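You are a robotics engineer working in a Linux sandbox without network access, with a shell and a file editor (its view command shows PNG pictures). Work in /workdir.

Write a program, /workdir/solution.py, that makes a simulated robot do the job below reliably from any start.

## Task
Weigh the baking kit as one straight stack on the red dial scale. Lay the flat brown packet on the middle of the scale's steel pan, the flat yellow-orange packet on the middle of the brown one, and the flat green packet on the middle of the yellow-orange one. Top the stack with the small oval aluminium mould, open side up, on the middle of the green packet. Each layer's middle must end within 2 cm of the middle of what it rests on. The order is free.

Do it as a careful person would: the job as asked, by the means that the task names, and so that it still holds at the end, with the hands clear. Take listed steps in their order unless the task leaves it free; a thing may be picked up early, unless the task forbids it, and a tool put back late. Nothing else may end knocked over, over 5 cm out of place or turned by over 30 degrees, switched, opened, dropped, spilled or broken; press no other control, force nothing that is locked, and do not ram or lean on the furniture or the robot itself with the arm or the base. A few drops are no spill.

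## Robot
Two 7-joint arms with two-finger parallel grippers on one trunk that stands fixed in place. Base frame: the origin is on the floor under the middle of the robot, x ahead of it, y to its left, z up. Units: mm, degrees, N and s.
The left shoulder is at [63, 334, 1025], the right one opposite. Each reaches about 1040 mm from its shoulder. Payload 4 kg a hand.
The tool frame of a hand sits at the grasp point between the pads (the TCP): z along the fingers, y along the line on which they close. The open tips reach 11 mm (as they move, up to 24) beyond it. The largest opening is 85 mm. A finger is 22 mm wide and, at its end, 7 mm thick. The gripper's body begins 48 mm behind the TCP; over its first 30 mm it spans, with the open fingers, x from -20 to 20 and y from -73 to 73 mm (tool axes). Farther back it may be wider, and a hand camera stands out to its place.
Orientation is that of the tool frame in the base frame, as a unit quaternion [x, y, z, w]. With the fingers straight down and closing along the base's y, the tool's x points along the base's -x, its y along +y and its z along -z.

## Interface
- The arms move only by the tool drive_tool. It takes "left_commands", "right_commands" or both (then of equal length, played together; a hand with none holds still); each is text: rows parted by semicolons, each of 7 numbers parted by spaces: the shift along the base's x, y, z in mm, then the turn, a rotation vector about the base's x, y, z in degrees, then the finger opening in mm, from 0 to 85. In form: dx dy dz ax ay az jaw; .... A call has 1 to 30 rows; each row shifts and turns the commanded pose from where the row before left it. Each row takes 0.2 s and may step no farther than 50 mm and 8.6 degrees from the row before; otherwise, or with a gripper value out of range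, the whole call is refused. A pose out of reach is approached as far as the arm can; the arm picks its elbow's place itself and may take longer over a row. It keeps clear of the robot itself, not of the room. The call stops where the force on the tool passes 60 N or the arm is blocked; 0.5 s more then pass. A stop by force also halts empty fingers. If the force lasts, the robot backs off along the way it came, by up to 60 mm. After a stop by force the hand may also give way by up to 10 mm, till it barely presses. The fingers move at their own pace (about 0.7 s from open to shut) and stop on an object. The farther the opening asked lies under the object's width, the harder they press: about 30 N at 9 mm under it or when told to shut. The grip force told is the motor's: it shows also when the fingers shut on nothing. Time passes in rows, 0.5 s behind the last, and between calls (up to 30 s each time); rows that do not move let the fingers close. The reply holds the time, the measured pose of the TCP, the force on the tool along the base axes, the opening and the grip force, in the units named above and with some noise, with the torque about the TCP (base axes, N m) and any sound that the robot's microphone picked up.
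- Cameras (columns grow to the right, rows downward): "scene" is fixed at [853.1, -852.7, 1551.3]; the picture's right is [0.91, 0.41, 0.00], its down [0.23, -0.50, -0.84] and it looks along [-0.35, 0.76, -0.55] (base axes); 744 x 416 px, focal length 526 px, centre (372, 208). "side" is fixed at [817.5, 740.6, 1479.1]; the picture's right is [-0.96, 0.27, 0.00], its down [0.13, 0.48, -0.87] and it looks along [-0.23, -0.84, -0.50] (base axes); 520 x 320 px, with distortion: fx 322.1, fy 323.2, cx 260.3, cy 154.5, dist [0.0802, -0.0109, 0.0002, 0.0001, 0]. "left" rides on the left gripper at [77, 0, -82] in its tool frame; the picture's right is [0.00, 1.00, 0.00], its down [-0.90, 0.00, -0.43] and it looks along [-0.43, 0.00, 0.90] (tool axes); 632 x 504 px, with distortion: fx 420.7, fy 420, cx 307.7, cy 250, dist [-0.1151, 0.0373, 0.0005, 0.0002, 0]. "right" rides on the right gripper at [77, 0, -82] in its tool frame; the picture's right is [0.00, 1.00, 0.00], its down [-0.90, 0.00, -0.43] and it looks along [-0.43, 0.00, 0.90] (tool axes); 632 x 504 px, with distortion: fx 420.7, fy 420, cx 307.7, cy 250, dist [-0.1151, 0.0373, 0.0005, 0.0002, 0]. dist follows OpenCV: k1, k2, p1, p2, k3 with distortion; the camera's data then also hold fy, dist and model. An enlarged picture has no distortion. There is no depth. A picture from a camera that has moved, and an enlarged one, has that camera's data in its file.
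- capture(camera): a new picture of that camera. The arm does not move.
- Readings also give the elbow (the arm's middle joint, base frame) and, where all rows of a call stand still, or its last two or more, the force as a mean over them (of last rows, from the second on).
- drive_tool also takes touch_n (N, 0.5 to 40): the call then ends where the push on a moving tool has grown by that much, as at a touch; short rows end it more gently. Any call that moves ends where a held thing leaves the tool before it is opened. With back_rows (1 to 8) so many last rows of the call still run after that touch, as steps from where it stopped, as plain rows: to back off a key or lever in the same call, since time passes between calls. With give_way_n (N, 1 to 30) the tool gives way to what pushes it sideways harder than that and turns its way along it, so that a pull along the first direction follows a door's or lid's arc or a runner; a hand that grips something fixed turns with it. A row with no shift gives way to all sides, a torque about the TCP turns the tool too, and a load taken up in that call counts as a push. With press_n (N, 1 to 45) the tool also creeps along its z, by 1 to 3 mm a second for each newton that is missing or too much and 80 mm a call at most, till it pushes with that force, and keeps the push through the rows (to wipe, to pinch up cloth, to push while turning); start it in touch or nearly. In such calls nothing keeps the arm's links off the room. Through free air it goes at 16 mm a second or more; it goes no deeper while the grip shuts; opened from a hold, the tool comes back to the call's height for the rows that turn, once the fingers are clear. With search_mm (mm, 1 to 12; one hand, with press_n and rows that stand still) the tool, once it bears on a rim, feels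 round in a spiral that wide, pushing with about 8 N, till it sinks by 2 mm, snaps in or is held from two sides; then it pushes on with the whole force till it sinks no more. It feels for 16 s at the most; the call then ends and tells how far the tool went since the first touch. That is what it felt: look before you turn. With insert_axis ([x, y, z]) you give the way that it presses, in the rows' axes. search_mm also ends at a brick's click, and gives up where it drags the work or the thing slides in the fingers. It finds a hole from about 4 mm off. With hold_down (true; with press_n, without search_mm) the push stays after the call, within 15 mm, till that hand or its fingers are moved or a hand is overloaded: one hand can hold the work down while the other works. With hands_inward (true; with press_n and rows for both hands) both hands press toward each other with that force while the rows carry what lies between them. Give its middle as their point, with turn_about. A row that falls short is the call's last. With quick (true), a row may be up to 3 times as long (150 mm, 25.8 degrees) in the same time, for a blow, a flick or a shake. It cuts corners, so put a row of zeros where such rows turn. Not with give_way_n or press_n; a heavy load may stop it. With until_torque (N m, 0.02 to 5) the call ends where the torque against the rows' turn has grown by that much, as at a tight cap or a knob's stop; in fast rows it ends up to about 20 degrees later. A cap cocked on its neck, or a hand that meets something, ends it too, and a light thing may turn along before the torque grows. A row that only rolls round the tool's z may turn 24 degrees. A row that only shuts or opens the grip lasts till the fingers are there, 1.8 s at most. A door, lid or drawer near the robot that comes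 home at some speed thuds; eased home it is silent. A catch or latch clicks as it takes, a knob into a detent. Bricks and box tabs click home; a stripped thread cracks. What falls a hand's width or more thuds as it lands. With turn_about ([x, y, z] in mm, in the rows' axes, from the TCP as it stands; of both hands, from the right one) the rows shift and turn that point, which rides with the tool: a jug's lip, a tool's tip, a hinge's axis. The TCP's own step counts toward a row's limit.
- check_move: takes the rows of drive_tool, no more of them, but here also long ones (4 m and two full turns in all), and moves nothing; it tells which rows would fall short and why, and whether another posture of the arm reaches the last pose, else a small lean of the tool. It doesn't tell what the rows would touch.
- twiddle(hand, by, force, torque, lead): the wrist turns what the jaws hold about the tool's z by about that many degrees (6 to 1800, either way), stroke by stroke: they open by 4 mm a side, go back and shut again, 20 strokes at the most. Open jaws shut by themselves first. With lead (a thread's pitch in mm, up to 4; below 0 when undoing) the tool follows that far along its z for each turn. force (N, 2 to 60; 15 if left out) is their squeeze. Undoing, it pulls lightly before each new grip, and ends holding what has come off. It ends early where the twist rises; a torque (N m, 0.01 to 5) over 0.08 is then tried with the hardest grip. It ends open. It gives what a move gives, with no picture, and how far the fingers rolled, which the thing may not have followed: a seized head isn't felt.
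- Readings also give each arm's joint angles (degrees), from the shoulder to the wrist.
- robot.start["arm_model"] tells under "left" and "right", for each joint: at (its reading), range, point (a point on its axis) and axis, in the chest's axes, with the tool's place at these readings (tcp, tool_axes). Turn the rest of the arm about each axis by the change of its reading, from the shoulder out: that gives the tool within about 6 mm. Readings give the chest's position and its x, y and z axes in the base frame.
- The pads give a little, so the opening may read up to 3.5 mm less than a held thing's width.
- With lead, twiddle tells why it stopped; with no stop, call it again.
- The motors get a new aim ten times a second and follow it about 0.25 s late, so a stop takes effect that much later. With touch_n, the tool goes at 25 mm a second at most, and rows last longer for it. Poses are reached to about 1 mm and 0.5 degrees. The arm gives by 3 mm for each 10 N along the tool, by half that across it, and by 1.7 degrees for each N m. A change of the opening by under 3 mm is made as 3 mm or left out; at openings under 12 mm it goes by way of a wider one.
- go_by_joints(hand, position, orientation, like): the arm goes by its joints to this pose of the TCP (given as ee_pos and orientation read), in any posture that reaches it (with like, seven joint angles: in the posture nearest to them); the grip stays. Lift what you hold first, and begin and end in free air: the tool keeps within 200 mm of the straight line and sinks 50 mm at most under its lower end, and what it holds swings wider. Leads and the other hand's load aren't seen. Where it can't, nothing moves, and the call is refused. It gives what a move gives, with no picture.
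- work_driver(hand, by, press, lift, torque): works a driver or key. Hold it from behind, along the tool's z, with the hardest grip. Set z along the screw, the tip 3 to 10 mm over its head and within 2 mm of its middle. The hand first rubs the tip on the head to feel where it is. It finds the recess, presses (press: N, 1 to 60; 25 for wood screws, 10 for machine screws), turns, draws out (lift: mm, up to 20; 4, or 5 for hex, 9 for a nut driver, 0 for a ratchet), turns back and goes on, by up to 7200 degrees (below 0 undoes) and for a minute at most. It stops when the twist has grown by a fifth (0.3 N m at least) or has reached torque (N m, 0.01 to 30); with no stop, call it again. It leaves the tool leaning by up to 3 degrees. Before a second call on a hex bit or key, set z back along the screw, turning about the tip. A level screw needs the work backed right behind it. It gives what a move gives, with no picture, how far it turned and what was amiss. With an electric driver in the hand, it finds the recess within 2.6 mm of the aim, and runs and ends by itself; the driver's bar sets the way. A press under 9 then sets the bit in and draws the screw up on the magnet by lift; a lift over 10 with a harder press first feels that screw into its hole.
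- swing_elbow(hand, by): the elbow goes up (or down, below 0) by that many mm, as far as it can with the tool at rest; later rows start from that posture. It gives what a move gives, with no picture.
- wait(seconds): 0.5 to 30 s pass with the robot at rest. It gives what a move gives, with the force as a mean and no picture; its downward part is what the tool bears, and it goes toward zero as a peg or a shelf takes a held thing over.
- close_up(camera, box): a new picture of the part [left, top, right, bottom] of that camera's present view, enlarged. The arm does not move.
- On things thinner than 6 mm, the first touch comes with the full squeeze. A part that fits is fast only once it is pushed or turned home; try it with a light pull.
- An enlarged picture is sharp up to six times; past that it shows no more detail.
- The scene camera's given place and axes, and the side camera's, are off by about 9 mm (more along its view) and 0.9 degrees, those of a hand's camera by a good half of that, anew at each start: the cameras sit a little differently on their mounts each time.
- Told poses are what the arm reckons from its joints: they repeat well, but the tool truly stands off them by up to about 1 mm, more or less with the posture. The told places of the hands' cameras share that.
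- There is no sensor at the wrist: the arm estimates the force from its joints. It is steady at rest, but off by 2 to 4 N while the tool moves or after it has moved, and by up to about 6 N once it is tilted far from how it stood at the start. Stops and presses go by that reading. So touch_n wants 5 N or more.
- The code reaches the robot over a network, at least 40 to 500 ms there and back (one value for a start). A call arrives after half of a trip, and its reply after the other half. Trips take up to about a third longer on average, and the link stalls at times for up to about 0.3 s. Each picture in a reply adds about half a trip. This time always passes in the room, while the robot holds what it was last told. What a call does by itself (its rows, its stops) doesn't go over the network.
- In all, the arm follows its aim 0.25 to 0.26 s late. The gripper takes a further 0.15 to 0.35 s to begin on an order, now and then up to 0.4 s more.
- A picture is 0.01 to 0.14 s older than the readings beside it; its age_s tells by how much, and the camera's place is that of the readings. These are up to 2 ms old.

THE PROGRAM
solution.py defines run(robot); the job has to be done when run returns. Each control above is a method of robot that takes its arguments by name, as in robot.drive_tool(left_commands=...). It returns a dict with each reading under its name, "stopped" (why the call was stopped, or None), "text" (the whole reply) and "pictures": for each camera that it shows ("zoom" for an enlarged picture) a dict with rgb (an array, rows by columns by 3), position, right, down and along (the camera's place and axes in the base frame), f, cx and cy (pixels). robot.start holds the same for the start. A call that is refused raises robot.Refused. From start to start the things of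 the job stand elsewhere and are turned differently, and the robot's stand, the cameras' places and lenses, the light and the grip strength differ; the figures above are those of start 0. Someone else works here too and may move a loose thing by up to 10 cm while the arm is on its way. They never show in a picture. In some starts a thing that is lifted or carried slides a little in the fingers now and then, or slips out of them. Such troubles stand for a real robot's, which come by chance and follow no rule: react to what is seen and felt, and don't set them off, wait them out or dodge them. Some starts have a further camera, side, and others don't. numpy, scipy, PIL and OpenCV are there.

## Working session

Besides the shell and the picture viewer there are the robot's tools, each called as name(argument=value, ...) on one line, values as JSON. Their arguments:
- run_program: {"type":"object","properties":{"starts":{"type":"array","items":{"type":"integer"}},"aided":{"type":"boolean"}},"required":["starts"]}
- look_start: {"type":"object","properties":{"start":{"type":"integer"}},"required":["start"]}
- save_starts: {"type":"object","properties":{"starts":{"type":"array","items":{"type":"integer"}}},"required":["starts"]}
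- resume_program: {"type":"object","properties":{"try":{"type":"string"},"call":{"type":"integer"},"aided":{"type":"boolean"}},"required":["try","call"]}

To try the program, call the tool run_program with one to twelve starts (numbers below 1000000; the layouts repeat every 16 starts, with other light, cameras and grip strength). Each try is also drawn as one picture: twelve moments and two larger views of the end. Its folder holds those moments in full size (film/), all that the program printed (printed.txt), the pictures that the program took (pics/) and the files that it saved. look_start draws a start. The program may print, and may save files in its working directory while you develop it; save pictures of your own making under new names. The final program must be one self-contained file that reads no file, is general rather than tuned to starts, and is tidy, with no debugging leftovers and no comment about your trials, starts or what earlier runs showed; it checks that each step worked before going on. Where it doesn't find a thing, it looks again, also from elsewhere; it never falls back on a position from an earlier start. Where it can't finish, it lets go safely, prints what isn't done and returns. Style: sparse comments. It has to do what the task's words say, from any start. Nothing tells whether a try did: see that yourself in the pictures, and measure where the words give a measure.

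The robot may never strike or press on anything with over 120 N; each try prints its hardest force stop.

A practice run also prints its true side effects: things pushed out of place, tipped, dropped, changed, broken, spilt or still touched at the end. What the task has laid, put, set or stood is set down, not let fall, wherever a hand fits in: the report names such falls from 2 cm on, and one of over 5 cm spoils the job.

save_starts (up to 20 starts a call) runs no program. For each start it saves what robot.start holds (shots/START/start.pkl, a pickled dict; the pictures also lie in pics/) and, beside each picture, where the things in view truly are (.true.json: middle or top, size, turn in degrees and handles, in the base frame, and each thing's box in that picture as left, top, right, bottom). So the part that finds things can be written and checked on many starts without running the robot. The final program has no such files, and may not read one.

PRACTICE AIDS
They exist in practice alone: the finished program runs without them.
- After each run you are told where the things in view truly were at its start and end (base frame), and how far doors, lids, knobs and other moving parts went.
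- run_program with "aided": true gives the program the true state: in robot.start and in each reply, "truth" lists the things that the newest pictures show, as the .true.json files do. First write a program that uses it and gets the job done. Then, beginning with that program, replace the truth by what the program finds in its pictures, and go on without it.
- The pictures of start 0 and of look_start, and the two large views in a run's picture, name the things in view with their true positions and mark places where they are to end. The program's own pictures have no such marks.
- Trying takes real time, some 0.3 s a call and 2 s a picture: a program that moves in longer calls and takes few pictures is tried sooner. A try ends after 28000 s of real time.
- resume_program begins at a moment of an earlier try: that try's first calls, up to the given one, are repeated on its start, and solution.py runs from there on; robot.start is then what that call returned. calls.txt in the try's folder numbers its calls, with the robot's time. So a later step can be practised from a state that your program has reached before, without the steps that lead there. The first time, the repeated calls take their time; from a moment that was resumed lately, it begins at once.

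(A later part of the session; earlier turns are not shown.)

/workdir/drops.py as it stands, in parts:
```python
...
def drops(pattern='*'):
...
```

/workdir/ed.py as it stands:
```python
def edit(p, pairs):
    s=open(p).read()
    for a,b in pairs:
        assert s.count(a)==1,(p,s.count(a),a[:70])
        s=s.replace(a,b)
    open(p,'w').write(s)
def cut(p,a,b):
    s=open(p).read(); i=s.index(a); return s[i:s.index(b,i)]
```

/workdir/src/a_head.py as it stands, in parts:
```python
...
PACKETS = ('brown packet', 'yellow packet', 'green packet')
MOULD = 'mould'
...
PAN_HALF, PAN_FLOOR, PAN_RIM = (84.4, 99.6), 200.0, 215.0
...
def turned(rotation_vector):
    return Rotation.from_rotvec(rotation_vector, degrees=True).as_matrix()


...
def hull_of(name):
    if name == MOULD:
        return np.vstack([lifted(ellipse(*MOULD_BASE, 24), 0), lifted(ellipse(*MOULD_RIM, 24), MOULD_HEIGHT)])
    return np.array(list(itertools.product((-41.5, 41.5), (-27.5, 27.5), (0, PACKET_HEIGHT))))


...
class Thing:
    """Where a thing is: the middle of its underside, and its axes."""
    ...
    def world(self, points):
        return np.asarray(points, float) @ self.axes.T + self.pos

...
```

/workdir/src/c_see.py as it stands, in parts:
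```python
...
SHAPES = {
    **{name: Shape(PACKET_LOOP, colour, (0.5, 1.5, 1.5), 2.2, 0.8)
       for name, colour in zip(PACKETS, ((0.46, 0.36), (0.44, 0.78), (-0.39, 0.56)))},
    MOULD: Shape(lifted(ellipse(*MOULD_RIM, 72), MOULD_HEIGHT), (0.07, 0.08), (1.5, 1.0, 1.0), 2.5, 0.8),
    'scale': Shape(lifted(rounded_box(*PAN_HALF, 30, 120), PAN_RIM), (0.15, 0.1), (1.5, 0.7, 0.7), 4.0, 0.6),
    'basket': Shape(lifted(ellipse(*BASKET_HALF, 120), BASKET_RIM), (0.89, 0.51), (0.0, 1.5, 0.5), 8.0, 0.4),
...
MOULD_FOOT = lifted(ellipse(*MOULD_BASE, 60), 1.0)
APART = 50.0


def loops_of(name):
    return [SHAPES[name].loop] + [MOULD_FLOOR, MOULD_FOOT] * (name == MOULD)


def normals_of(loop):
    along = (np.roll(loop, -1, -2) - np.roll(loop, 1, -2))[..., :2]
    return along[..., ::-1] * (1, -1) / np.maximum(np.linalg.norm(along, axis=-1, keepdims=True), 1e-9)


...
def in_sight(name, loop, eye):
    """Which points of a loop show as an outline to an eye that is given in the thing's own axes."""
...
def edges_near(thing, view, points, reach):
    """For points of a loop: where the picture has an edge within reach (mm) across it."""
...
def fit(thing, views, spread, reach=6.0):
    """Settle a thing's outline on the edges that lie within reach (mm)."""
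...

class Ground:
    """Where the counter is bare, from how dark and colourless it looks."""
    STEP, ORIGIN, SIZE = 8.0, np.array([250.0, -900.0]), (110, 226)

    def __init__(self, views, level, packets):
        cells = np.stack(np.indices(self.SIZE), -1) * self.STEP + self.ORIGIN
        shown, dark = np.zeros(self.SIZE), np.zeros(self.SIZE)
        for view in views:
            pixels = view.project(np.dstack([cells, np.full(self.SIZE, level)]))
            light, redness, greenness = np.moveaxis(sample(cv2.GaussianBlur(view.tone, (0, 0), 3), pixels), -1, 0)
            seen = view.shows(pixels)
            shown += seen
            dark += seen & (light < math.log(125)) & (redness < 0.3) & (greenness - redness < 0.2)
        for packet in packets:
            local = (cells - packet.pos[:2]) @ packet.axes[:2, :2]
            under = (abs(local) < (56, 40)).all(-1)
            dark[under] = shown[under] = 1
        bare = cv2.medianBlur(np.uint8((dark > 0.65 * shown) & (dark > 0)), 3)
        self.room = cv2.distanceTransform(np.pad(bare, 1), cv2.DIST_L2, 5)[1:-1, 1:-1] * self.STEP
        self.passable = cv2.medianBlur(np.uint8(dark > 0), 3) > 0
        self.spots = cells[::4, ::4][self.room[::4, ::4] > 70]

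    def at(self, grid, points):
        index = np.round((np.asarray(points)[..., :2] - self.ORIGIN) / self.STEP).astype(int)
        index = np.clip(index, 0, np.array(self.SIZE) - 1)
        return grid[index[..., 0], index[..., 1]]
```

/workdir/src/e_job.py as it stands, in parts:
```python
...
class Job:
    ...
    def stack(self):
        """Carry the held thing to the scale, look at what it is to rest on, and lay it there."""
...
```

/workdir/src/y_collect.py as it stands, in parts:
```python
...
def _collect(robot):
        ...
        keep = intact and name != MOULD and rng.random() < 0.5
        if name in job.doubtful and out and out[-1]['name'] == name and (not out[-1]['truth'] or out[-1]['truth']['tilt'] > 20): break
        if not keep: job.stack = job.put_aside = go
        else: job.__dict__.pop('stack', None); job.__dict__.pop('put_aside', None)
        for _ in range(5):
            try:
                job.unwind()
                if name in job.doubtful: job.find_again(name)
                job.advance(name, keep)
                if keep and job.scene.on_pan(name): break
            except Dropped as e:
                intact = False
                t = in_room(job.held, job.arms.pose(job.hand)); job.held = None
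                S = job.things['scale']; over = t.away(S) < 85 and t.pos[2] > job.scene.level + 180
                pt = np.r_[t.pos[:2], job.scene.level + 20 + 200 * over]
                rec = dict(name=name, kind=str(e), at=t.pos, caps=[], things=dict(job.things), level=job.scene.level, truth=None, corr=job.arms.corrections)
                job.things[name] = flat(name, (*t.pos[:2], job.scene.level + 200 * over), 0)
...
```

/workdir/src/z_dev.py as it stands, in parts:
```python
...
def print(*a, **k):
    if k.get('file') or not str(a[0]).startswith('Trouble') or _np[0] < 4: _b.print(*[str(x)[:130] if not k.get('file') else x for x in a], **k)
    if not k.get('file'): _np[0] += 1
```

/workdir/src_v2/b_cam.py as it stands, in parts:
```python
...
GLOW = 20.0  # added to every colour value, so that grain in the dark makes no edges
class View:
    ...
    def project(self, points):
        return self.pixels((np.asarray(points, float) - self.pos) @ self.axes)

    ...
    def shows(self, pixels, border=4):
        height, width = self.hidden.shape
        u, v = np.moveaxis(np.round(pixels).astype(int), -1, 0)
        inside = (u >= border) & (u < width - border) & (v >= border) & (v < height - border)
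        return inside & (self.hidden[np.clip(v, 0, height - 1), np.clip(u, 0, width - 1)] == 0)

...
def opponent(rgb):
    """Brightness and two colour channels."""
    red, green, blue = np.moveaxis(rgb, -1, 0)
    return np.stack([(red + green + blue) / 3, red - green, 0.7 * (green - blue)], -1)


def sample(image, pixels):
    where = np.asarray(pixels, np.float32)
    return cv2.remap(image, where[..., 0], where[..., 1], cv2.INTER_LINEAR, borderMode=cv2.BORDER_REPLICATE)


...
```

```bash
cd /workdir && sed -i 's/job.advance(name, keep)/job.advance(name, name in PACKETS)/' src/y_collect.py && python3 - <<'E'
from ed import *
p='src/c_see.py'
edit(p,[
("class Ground:",'''def likeness(name, view):
    """How much each pixel has the thing's colour; the mould also mirrors its surroundings a little."""
    light, *colour = np.moveaxis(opponent(np.log(view.soft - GLOW + 4)), -1, 0)
    miss = np.hypot(*(seen - own for seen, own in zip(colour, SHAPES[name].colour)))
    darkest, width = (3.6, 0.3) if name == MOULD else (2.7, 0.2)
    return np.exp(-(miss / width) ** 2) * np.clip((light - darkest) / 0.4, 0, 1) * (light < 5.4)


class Clues:
    """Where a view has a thing's colour, and how the edges next to that colour run."""

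    def __init__(self, name, view):
        self.name, self.view = name, view
        self.like = likeness(name, view)
        tone = view.tone * np.float32(SHAPES[name].channels)
        gx, gy = (cv2.Sobel(tone, cv2.CV_32F, *order) / 8 for order in ((1, 0), (0, 1)))
        xx, yy, xy = ((a * b).sum(2) for a, b in ((gx, gx), (gy, gy), (gx, gy)))
        beside = np.sqrt(cv2.dilate(cv2.GaussianBlur(self.like, (0, 0), 1.5), np.ones((9, 9), np.uint8)))
        self.edges = np.dstack([xx - yy, 2 * xy]) * (beside / (xx + yy + 0.03 ** 2))[..., None]

    def rate(self, pos, axes, blur):
        """For many places of the thing: how well they match, and how much of it this view would show."""
        view, name = self.view, self.name
        edges = cv2.GaussianBlur(self.edges, (0, 0), blur) * math.sqrt(1 + (blur / 2) ** 2) ** 0.7
        offset, axes = (pos - view.pos) @ view.axes, axes.transpose(0, 2, 1) @ view.axes
        eye = -(axes @ offset[..., None])[..., 0]
        match, shown, count = 0, 0, 0
        for loop in (loop[::3] for loop in loops_of(name)):
            pixels = view.pixels(offset[:, None] + loop @ axes)
            nx, ny = np.moveaxis(normals_of(pixels), -1, 0)
            field, seen = sample(edges, pixels), in_sight(name, loop, eye)
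            count, seen = count + seen.sum(1), seen & view.shows(pixels)
            match += (seen * (field[..., 0] * (nx * nx - ny * ny) + field[..., 1] * 2 * nx * ny)).sum(1)
            shown += seen.sum(1)
        body = np.vstack([loop[::6] * (k, k, 1) for loop in loops_of(name)[::2] for k in (0.45, 0.8)])
        pixels = view.pixels(offset[:, None] + body @ axes)
        inside = view.shows(pixels).mean(1)
        colour = (sample(self.like, pixels) * view.shows(pixels)).mean(1)
        return match / np.maximum(count, 12) + 0.5 * colour, (shown / np.maximum(count, 12) + 0.5 * inside) / 1.5


def hunt(name, views, middles):
    """The likeliest places of a thing that may lie any way up, with its middle near one of these points."""
    random, clues = np.random.default_rng(0), [Clues(name, view) for view in views]
    centre = hull_of(name).mean(0)

    def rate(middle, axes, blur):
        match, shown = np.sum([clue.rate(middle - axes @ centre, axes, blur) for clue in clues], 0)
        return match / np.maximum(shown + 0.5, 2.2)

    like, shown = 0, 0
    for clue in clues:
        pixels = clue.view.project(middles)
        u, v = np.clip(np.round(pixels).astype(int), 0, np.array(clue.like.shape[::-1]) - 1).T
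        seen = clue.view.shows(pixels)
        like, shown = like + seen * cv2.GaussianBlur(clue.like, (0, 0), 12)[v, u], shown + seen
    chance = (like / (shown + 0.5)) ** 3 * (shown >= 2) + 1e-9
    middle = middles[random.choice(len(middles), 24000, p=chance / chance.sum())]
    axes = Rotation.from_quat(random.normal(size=(len(middle), 4))).as_matrix()
    for blur, kept, tries, step in HUNT_STAGES:
        score = rate(middle, axes, blur)
        best = np.argsort(-score)[:kept]
        middle, axes, score = middle[best], axes[best], score[best]
        for _ in range(5):
            shift = step * random.normal(size=(tries * len(best), 6)) * random.uniform(0.3, 1, (tries * len(best), 1))
            moved, spun = np.tile(middle, (tries, 1)) + shift[:, :3], np.tile(axes, (tries, 1, 1)) @ turned(1.8 * shift[:, 3:])
            scores = rate(moved, spun, blur).reshape(tries, -1)
            better = scores.max(0) > score
            pick = (scores.argmax(0) * len(best) + np.arange(len(best)))[better]
            middle[better], axes[better], score[better] = moved[pick], spun[pick], scores.max(0)[better]
    return [Thing(name, middle[k] - axes[k] @ centre, axes[k], score[k]) for k in np.argsort(-score)]


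HUNT_STAGES = ((9, 700, 6, 9), (6, 300, 10, 6), (3.5, 100, 20, 3.5), (2, 40, 30, 2))


class Ground:'''),
])
E
cat > t_hunt.py <<'E'
from drops import *
def spots(level,S,box):
    g=np.stack(np.meshgrid(*[np.arange(lo,hi,8.) for lo,hi in box],level+np.arange(4,80,8.),indexing='ij'),-1).reshape(-1,3)
    g[(abs((g-S.pos)@S.axes)[:,:2]<np.array(PAN_HALF)-8).all(1),2]+=PAN_FLOOR
    return g
def cases(pattern):
    for r in drops(pattern):
        if r['truth'] and r['truth']['centre'][2]>800:
            V=r['views']()
            if r['run'].startswith('013'): V=[v for v in V if v.shows(v.project(np.array([r['truth']['centre']],float)))[0]][-5:]
            yield r['run'],r['name'],V,r['truth'],r['things']['scale'],r['level'],r['at']
def draw(v,t,col=(0,255,255)):
    im=v.rgb[...,::-1].copy()
    for L in loops_of(t.name):
        ok=in_sight(t.name,L,(v.pos-t.pos)@t.axes)
        for p in v.project(t.world(L))[ok]: cv2.circle(im,tuple(int(x) for x in p),1,col,-1)
    return im
if __name__=='__main__':
  for run,name,V,T,S,level,at in cases(sys.argv[1]):
    if len(sys.argv)>2 and not eval(sys.argv[2]): continue
    t0=time.time()
    H=hunt(name,V,spots(level,S,[(max(at[0]-220,450),min(at[0]+220,950)),(at[1]-220,at[1]+220)]))
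    t1=time.time()
    good=[k for k,h in enumerate(H) if np.linalg.norm(h.middle-T['centre'])<9 and min(abs(h.lean-T['tilt']),abs(180-h.lean-T['tilt']) if name in PACKETS else 99)<12]
    bad=[k for k in range(len(H)) if k not in good]
    print(run[4:],name[:3],len(V),'tilt',T['tilt'],'z',T['centre'][2],'| good',len(good),good[:1],'%.2f'%(H[good[0]].score if good else 0),'bad %.2f'%(H[bad[0]].score if bad else 0),H[0].middle-T['centre'],'lean %.0f'%H[0].lean,'%.1fs'%(t1-t0))
E
python3 t_hunt.py '01[35]*'
```

```text
start48 bro 5 tilt 0 z 886.0 | good 7 [0] 1.18 bad 1.11 [ 1.6  0.7 -1.4] lean 178 3.6s
start48 yel 3 tilt 97 z 915.0 | good 26 [0] 0.77 bad 0.71 [-0.   0.  -1.6] lean 98 1.9s
start48 gre 5 tilt 0 z 886.0 | good 1 [0] 1.17 bad 1.09 [ 0.5  0.3 -2.1] lean 178 3.6s
start48 mou 5 tilt 0 z 916.0 | good 40 [0] 1.23 bad 0.00 [-0.6  1.2 -0. ] lean 1 8.7s
start49 mou 5 tilt 61 z 920.0 | good 16 [0] 1.00 bad 0.95 [-2.5 -1.  -5.3] lean 61 8.0s
start50 mou 5 tilt 0 z 916.0 | good 40 [0] 1.20 bad 0.00 [-0.   0.4 -0.5] lean 2 7.9s
start53 mou 5 tilt 0 z 898.0 | good 39 [0] 1.20 bad 1.18 [ 0.2  0.4 -5. ] lean 2 8.1s
start57 bro 5 tilt 11 z 896.0 | good 4 [0] 1.17 bad 1.09 [0.5 0.5 1.6] lean 11 3.2s
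start57 yel 5 tilt 14 z 897.0 | good 0 [] 0.00 bad 1.01 [-27.5   4.4  -7.9] lean 74 3.0s
start59 gre 5 tilt 0 z 886.0 | good 0 [] 0.00 bad 1.07 [ -8.5 -15.  -12.2] lean 85 3.4s
start59 mou 5 tilt 0 z 910.0 | good 40 [0] 1.23 bad 0.00 [-0.4 -1.1  2.2] lean 4 8.2s
start62 bro 5 tilt 14 z 1098.0 | good 24 [0] 1.03 bad 0.95 [-0.4  1.2  0.9] lean 166 3.3s
start62 yel 5 tilt 13 z 1096.0 | good 12 [0] 0.87 bad 0.74 [1.1 0.9 0.6] lean 13 3.2s
start62 gre 5 tilt 4 z 1103.0 | good 0 [] 0.00 bad 0.99 [-15.4  -6.6  -8.5] lean 133 3.0s
start62 mou 5 tilt 5 z 1130.0 | good 40 [0] 1.09 bad 0.00 [0.5 0.7 0.2] lean 4 7.8s
start63 mou 5 tilt 0 z 916.0 | good 40 [0] 1.21 bad 0.00 [-0.4 -0.1  4.1] lean 2 7.9s
start64 mou 4 tilt 0 z 916.0 | good 40 [0] 1.20 bad 0.00 [-0.  -1.1  0.3] lean 1 6.3s
start64 mou 4 tilt 0 z 898.0 | good 40 [0] 1.14 bad 0.00 [-0.2 -0.5 -0.7] lean 2 6.3s
start64 mou 4 tilt 75 z 931.0 | good 19 [0] 0.87 bad 0.82 [ 0.3  0.5 -1.6] lean 74 6.2s
start73 mou 3 tilt 0 z 910.0 | good 40 [0] 1.06 bad 0.00 [-0.2 -1.3 -0.9] lean 2 4.7s
start73 mou 2 tilt 75 z 931.0 | good 0 [] 0.00 bad 0.78 [-153.8   44.2  -33. ] lean 97 3.2s
```

```bash
cd /workdir && cat > t_like.py <<'E'
from t_hunt import *
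ims=[]
for run,name,V,T,S,level,at in cases('01[35]*'):
    if name==MOULD and T['tilt']>30:
        for v in V[:2]:
            c=Clues(name,v); l=np.uint8(255*c.like); e=np.uint8(255*np.clip(np.linalg.norm(c.edges,axis=2),0,1))
            ims.append(cv2.resize(np.vstack([v.rgb[...,::-1],np.dstack([l]*3),np.dstack([e]*3)]),None,fx=.42,fy=.42,interpolation=cv2.INTER_AREA))
cv2.imwrite('v/a.png',np.hstack(ims))
E
python3 t_like.py
```

```text
(no output)
```

View /workdir/v/a.png

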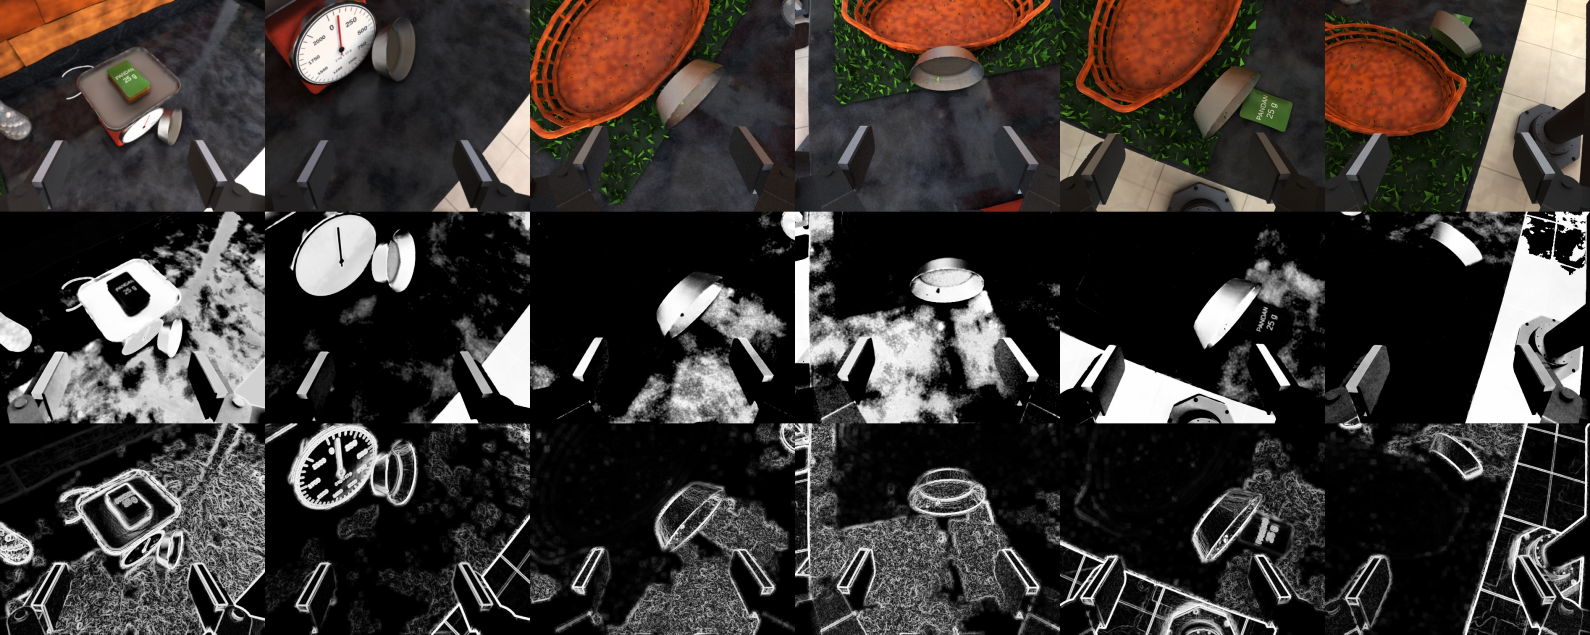

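```bash
cd /workdir && python3 - <<'E'
from ed import *
p='src/c_see.py'
edit(p,[
(cut(p,"def likeness(","class Ground:"),'''class Clues:
    """Where a view has a thing's colour, and how the edges next to that colour run."""

    def __init__(self, name, view):
        self.name, self.view = name, view
        light, *colour = np.moveaxis(opponent(np.log(view.soft - GLOW + 4)), -1, 0)
        miss = np.hypot(*(seen - own for seen, own in zip(colour, SHAPES[name].colour)))
        darkest, width = (3.6, 0.3) if name == MOULD else (2.7, 0.2)
        self.like = np.exp(-(miss / width) ** 2) * np.clip((light - darkest) / 0.4, 0, 1) * (light < 5.4)
        tone = view.tone * np.float32(SHAPES[name].channels)
        gx, gy = (cv2.Sobel(tone, cv2.CV_32F, *order) / 8 for order in ((1, 0), (0, 1)))
        xx, yy, xy = ((a * b).sum(2) for a, b in ((gx, gx), (gy, gy), (gx, gy)))
        beside = 0.3 + 0.7 * np.sqrt(cv2.dilate(cv2.GaussianBlur(self.like, (0, 0), 1.5), np.ones((11, 11), np.uint8)))
        self.edges = np.dstack([xx - yy, 2 * xy]) * (beside / (xx + yy + 0.03 ** 2))[..., None]

    def colour_at(self, points):
        pixels = self.view.project(points)
        u, v = np.clip(np.round(pixels).astype(int), 0, np.array(self.like.shape[::-1]) - 1).T
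        seen = self.view.shows(pixels)
        return seen * cv2.GaussianBlur(self.like, (0, 0), 12)[v, u], seen

    def rate(self, pos, axes, blur):
        """For many places of the thing: how well they match, and what share of the thing is then in the picture."""
        view, name = self.view, self.name
        edges = cv2.GaussianBlur(self.edges, (0, 0), blur) * (1 + (blur / 2) ** 2) ** 0.35
        offset, axes = (pos - view.pos) @ view.axes, axes.transpose(0, 2, 1) @ view.axes
        eye = -(axes @ offset[..., None])[..., 0]
        match, count = 0, 0
        for loop in (loop[::3] for loop in loops_of(name)):
            pixels = view.pixels(offset[:, None] + loop @ axes)
            nx, ny = np.moveaxis(normals_of(pixels), -1, 0)
            field, seen = sample(edges, pixels), in_sight(name, loop, eye)
            count += seen.sum(1)
            match += (seen * view.shows(pixels) * (field[..., 0] * (nx * nx - ny * ny) + field[..., 1] * 2 * nx * ny)).sum(1)
        body = np.vstack([loop[::6] * (k, k, 1) for loop in loops_of(name)[::2] for k in (0.5, 0.85)])
        pixels = view.pixels(offset[:, None] + body @ axes)
        seen = view.shows(pixels)
        area = 0.6 if name == MOULD else 0.2 + abs(eye[:, 2]) / np.linalg.norm(eye, axis=1)
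        return match / np.maximum(count, 12) + area * (seen * (sample(self.like, pixels) - 0.25)).mean(1), seen.mean(1)


def agreement(thing, views):
    """The share of a thing's outlines in sight that the views confirm, less if few of them show it."""
    shares = [np.sum([edges_near(thing, view, loop, 3)[3:] for loop in loops_of(thing.name)], 0) for view in views]
    close, shown = np.sum(shares, 0)
    return close / max(shown, 1e-3) * min(1, sum(min(share[1], 0.7) for share in shares) / 1.2)


def hunt(name, views, middles, level):
    """A thing that may lie any way up, with its middle near one of these points; by random search, ever finer."""
    random, clues = np.random.default_rng(0), [Clues(name, view) for view in views]
    hull = hull_of(name)
    centre = hull.mean(0)

    def rate(middle, axes, blur):
        match, shown = np.sum([clue.rate(middle - axes @ centre, axes, blur) for clue in clues], 0)
        gap = middle[:, 2] - level + (axes[:, 2] @ (hull - centre).T).min(1)
        gap -= PAN_FLOOR * (gap > PAN_FLOOR / 2)
        return match / np.maximum(shown + 0.5, 2.2) - np.maximum(abs(gap - 18) - 24, 0) / 60

    like, shown = np.sum([clue.colour_at(middles) for clue in clues], 0)
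    chance = (like / (shown + 0.5)) ** 3 * (shown >= 2) + 1e-9
    middle = middles[random.choice(len(middles), 24000, p=chance / chance.sum())]
    axes = Rotation.from_quat(random.normal(size=(len(middle), 4))).as_matrix()
    for blur, kept, tries, step in HUNT_STAGES:
        score = rate(middle, axes, blur)
        order = np.argsort(-score)
        normal = axes[:, :, 2] * (1 if name == MOULD else np.sign(axes[:, 2:, 2]))
        cells = np.round(np.c_[middle / 16, normal / 0.35])[order]
        best = order[np.sort(np.unique(cells, axis=0, return_index=True)[1])[:kept]]
        middle, axes, score = middle[best], axes[best], score[best]
        for _ in range(5):
            shift = step * random.normal(size=(tries * len(best), 6)) * random.uniform(0.3, 1, (tries * len(best), 1))
            moved = np.tile(middle, (tries, 1)) + shift[:, :3]
            spun = np.tile(axes, (tries, 1, 1)) @ turned(1.8 * shift[:, 3:])
            scores = rate(moved, spun, blur).reshape(tries, -1)
            better = scores.max(0) > score
            pick = (scores.argmax(0) * len(best) + np.arange(len(best)))[better]
            middle[better], axes[better], score[better] = moved[pick], spun[pick], scores.max(0)[better]
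    if name in PACKETS:
        axes[axes[:, 2, 2] < 0] *= (1, -1, -1)
    found = [fit(Thing(name, middle[k] - axes[k] @ centre, axes[k]), views, ANY_WAY, 4) for k in np.argsort(-score)[:5]]
    scores = rate(np.array([thing.middle for thing in found]), np.array([thing.axes for thing in found]), 1.5)
    return [replace(thing, score=(score, agreement(thing, views))) for thing, score in zip(found, scores)]


'''),
("APART = 50.0\n","""APART = 50.0
ANY_WAY = np.array([10, 10, 10, 12, 12, 12.0])
# Blur in pixels, guesses kept, tries for each, and their step in mm.
HUNT_STAGES = ((9, 700, 6, 9), (6, 300, 10, 6), (3.5, 80, 25, 3.5), (2, 20, 50, 2))
"""),
])
E
cat > t_hunt.py <<'E'
from drops import *
def spots(level,S,box):
    g=np.stack(np.meshgrid(*[np.arange(lo,hi,8.) for lo,hi in box],level+np.arange(4,80,8.),indexing='ij'),-1).reshape(-1,3)
    g[(abs((g-S.pos)@S.axes)[:,:2]<np.array(PAN_HALF)-8).all(1),2]+=PAN_FLOOR
    return g
def cases(pattern):
    for r in drops(pattern):
        if r['truth'] and r['truth']['centre'][2]>800:
            V=r['views']()
            if r['run'].startswith('013'): V=[v for v in V if v.shows(v.project(np.array([r['truth']['centre']],float)))[0]][-5:]
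            yield r['run'],r['name'],V,r['truth'],r['things']['scale'],r['level'],r['at']
def draw(v,t,col=(0,255,255)):
    im=v.rgb[...,::-1].copy()
    for L in loops_of(t.name):
        ok=in_sight(t.name,L,(v.pos-t.pos)@t.axes)
        for p in v.project(t.world(L))[ok]: cv2.circle(im,tuple(int(x) for x in p),1,col,-1)
    return im
def one(c):
    run,name,V,T,S,level,at=c
    t0=time.time()
    M=spots(level,S,[(max(at[0]-220,475),min(at[0]+220,950)),(at[1]-220,at[1]+220)])
    H=sorted(hunt(name,V,M,level),key=lambda h:-sum(h.score))
    t1=time.time()
    isgood=lambda h:np.linalg.norm(h.middle-T['centre'])<6 and min(abs(h.lean-T['tilt']),abs(180-h.lean-T['tilt']) if name in PACKETS else 99)<8
    good=[h for h in H if isgood(h)]; bad=[h for h in H if not isgood(h)]
    A=[h for h in hunt(name,V,M[np.linalg.norm(M-T['centre'],axis=1)>130],level) if np.linalg.norm(h.middle-T['centre'])>70]
    f=lambda L:'%.2f/%.2f'%max((h.score for h in L),key=sum) if L else '   -     '
    return ' '.join(map(str,(run[4:],name[:3],len(V),'tilt %3d'%T['tilt'],'z %4d'%T['centre'][2],'OK ' if isgood(H[0]) else 'BAD','good',f(good),'bad',f(bad),'absent',f(A),H[0].middle-T['centre'],'lean %.1f'%H[0].lean,'%.1fs'%(t1-t0))))
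if __name__=='__main__':
  import multiprocessing as mp
  cv2.setNumThreads(1)
  C=[c for c in cases(sys.argv[1]) if len(sys.argv)<3 or eval(sys.argv[2],dict(name=c[1],T=c[3],run=c[0]))]
  def job(i): return one(C[i])
  with mp.get_context('fork').Pool(2) as P:
    for l in P.imap(job,range(len(C))): print(l)
E
OMP_NUM_THREADS=1 OPENBLAS_NUM_THREADS=1 python3 t_hunt.py '01[35]*'
```

```text
start48 bro 5 tilt   0 z  886 OK  good 1.45/1.00 bad    -      absent 0.52/0.99 [ 1.   0.5 -1.7] lean 0.3 3.6s
start48 yel 3 tilt  97 z  915 OK  good 0.36/0.58 bad    -      absent 0.03/0.25 [0.4 0.2 0.2] lean 83.4 2.3s
start48 gre 5 tilt   0 z  886 OK  good 1.47/0.92 bad    -      absent 0.50/0.68 [ 0.2  0.7 -1.5] lean 1.3 3.7s
start48 mou 5 tilt   0 z  916 OK  good 1.16/0.82 bad    -      absent 0.47/0.44 [-1.1  1.3  0.8] lean 0.8 8.0s
start49 mou 5 tilt  61 z  920 OK  good 0.96/0.86 bad 0.74/0.49 absent 0.66/0.40 [-2.4  0.1 -2.8] lean 60.8 8.6s
start50 mou 5 tilt   0 z  916 OK  good 1.14/0.90 bad    -      absent 0.69/0.61 [-0.6  0.2  0.4] lean 0.9 8.3s
start53 mou 5 tilt   0 z  898 OK  good 1.13/0.83 bad    -      absent 0.80/0.69 [-0.8  0.  -2.8] lean 0.5 8.5s
start57 bro 5 tilt  11 z  896 OK  good 1.45/1.00 bad    -      absent 0.34/1.00 [1.2 0.3 0.9] lean 11.3 3.5s
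start57 yel 5 tilt  14 z  897 OK  good 0.96/1.00 bad    -      absent 0.16/0.52 [ 1.8 -0.2  0.7] lean 13.7 3.5s
start59 gre 5 tilt   0 z  886 OK  good 1.41/1.00 bad    -      absent 0.39/0.56 [-0.7 -0.5 -1.9] lean 1.0 3.5s
start59 mou 5 tilt   0 z  910 OK  good 1.16/0.83 bad    -      absent 0.63/0.51 [-0.3 -0.5  2.1] lean 2.2 8.2s
start62 bro 5 tilt  14 z 1098 OK  good 1.14/0.98 bad    -      absent 0.38/1.00 [0.1 0.9 1. ] lean 13.8 3.4s
start62 yel 5 tilt  13 z 1096 OK  good 0.88/1.00 bad 0.62/0.63 absent 0.06/0.46 [0.4 0.7 1.3] lean 13.2 3.5s
start62 gre 5 tilt   4 z 1103 OK  good 0.97/1.00 bad    -      absent 0.19/0.29 [1.4 1.3 1.4] lean 3.8 3.5s
start62 mou 5 tilt   5 z 1130 OK  good 1.01/0.76 bad    -      absent 0.67/0.48 [0.6 0.9 0.5] lean 4.5 9.3s
start63 mou 5 tilt   0 z  916 OK  good 1.11/0.66 bad    -      absent 0.44/0.59 [-0.8  0.2  5.5] lean 3.5 8.4s
start64 mou 4 tilt   0 z  916 OK  good 1.14/0.90 bad    -      absent 0.56/0.48 [-0.4 -0.9  0.9] lean 0.5 6.6s
start64 mou 4 tilt   0 z  898 OK  good 1.10/0.88 bad    -      absent 0.73/0.53 [-0.6  0.2  0.4] lean 1.1 6.7s
start64 mou 4 tilt  75 z  931 OK  good 0.89/0.93 bad 0.78/0.54 absent 0.47/0.48 [-0.7  0.9 -0.7] lean 74.5 6.7s
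start73 mou 3 tilt   0 z  910 OK  good 1.00/0.83 bad 0.79/0.57 absent 0.70/0.43 [ 0.1 -1.5 -0.9] lean 0.8 5.1s
start73 mou 2 tilt  75 z  931 OK  good 0.71/0.93 bad 0.70/0.57 absent 0.63/0.45 [ 1.2 -1.1 -2.2] lean 74.0 3.4s
```

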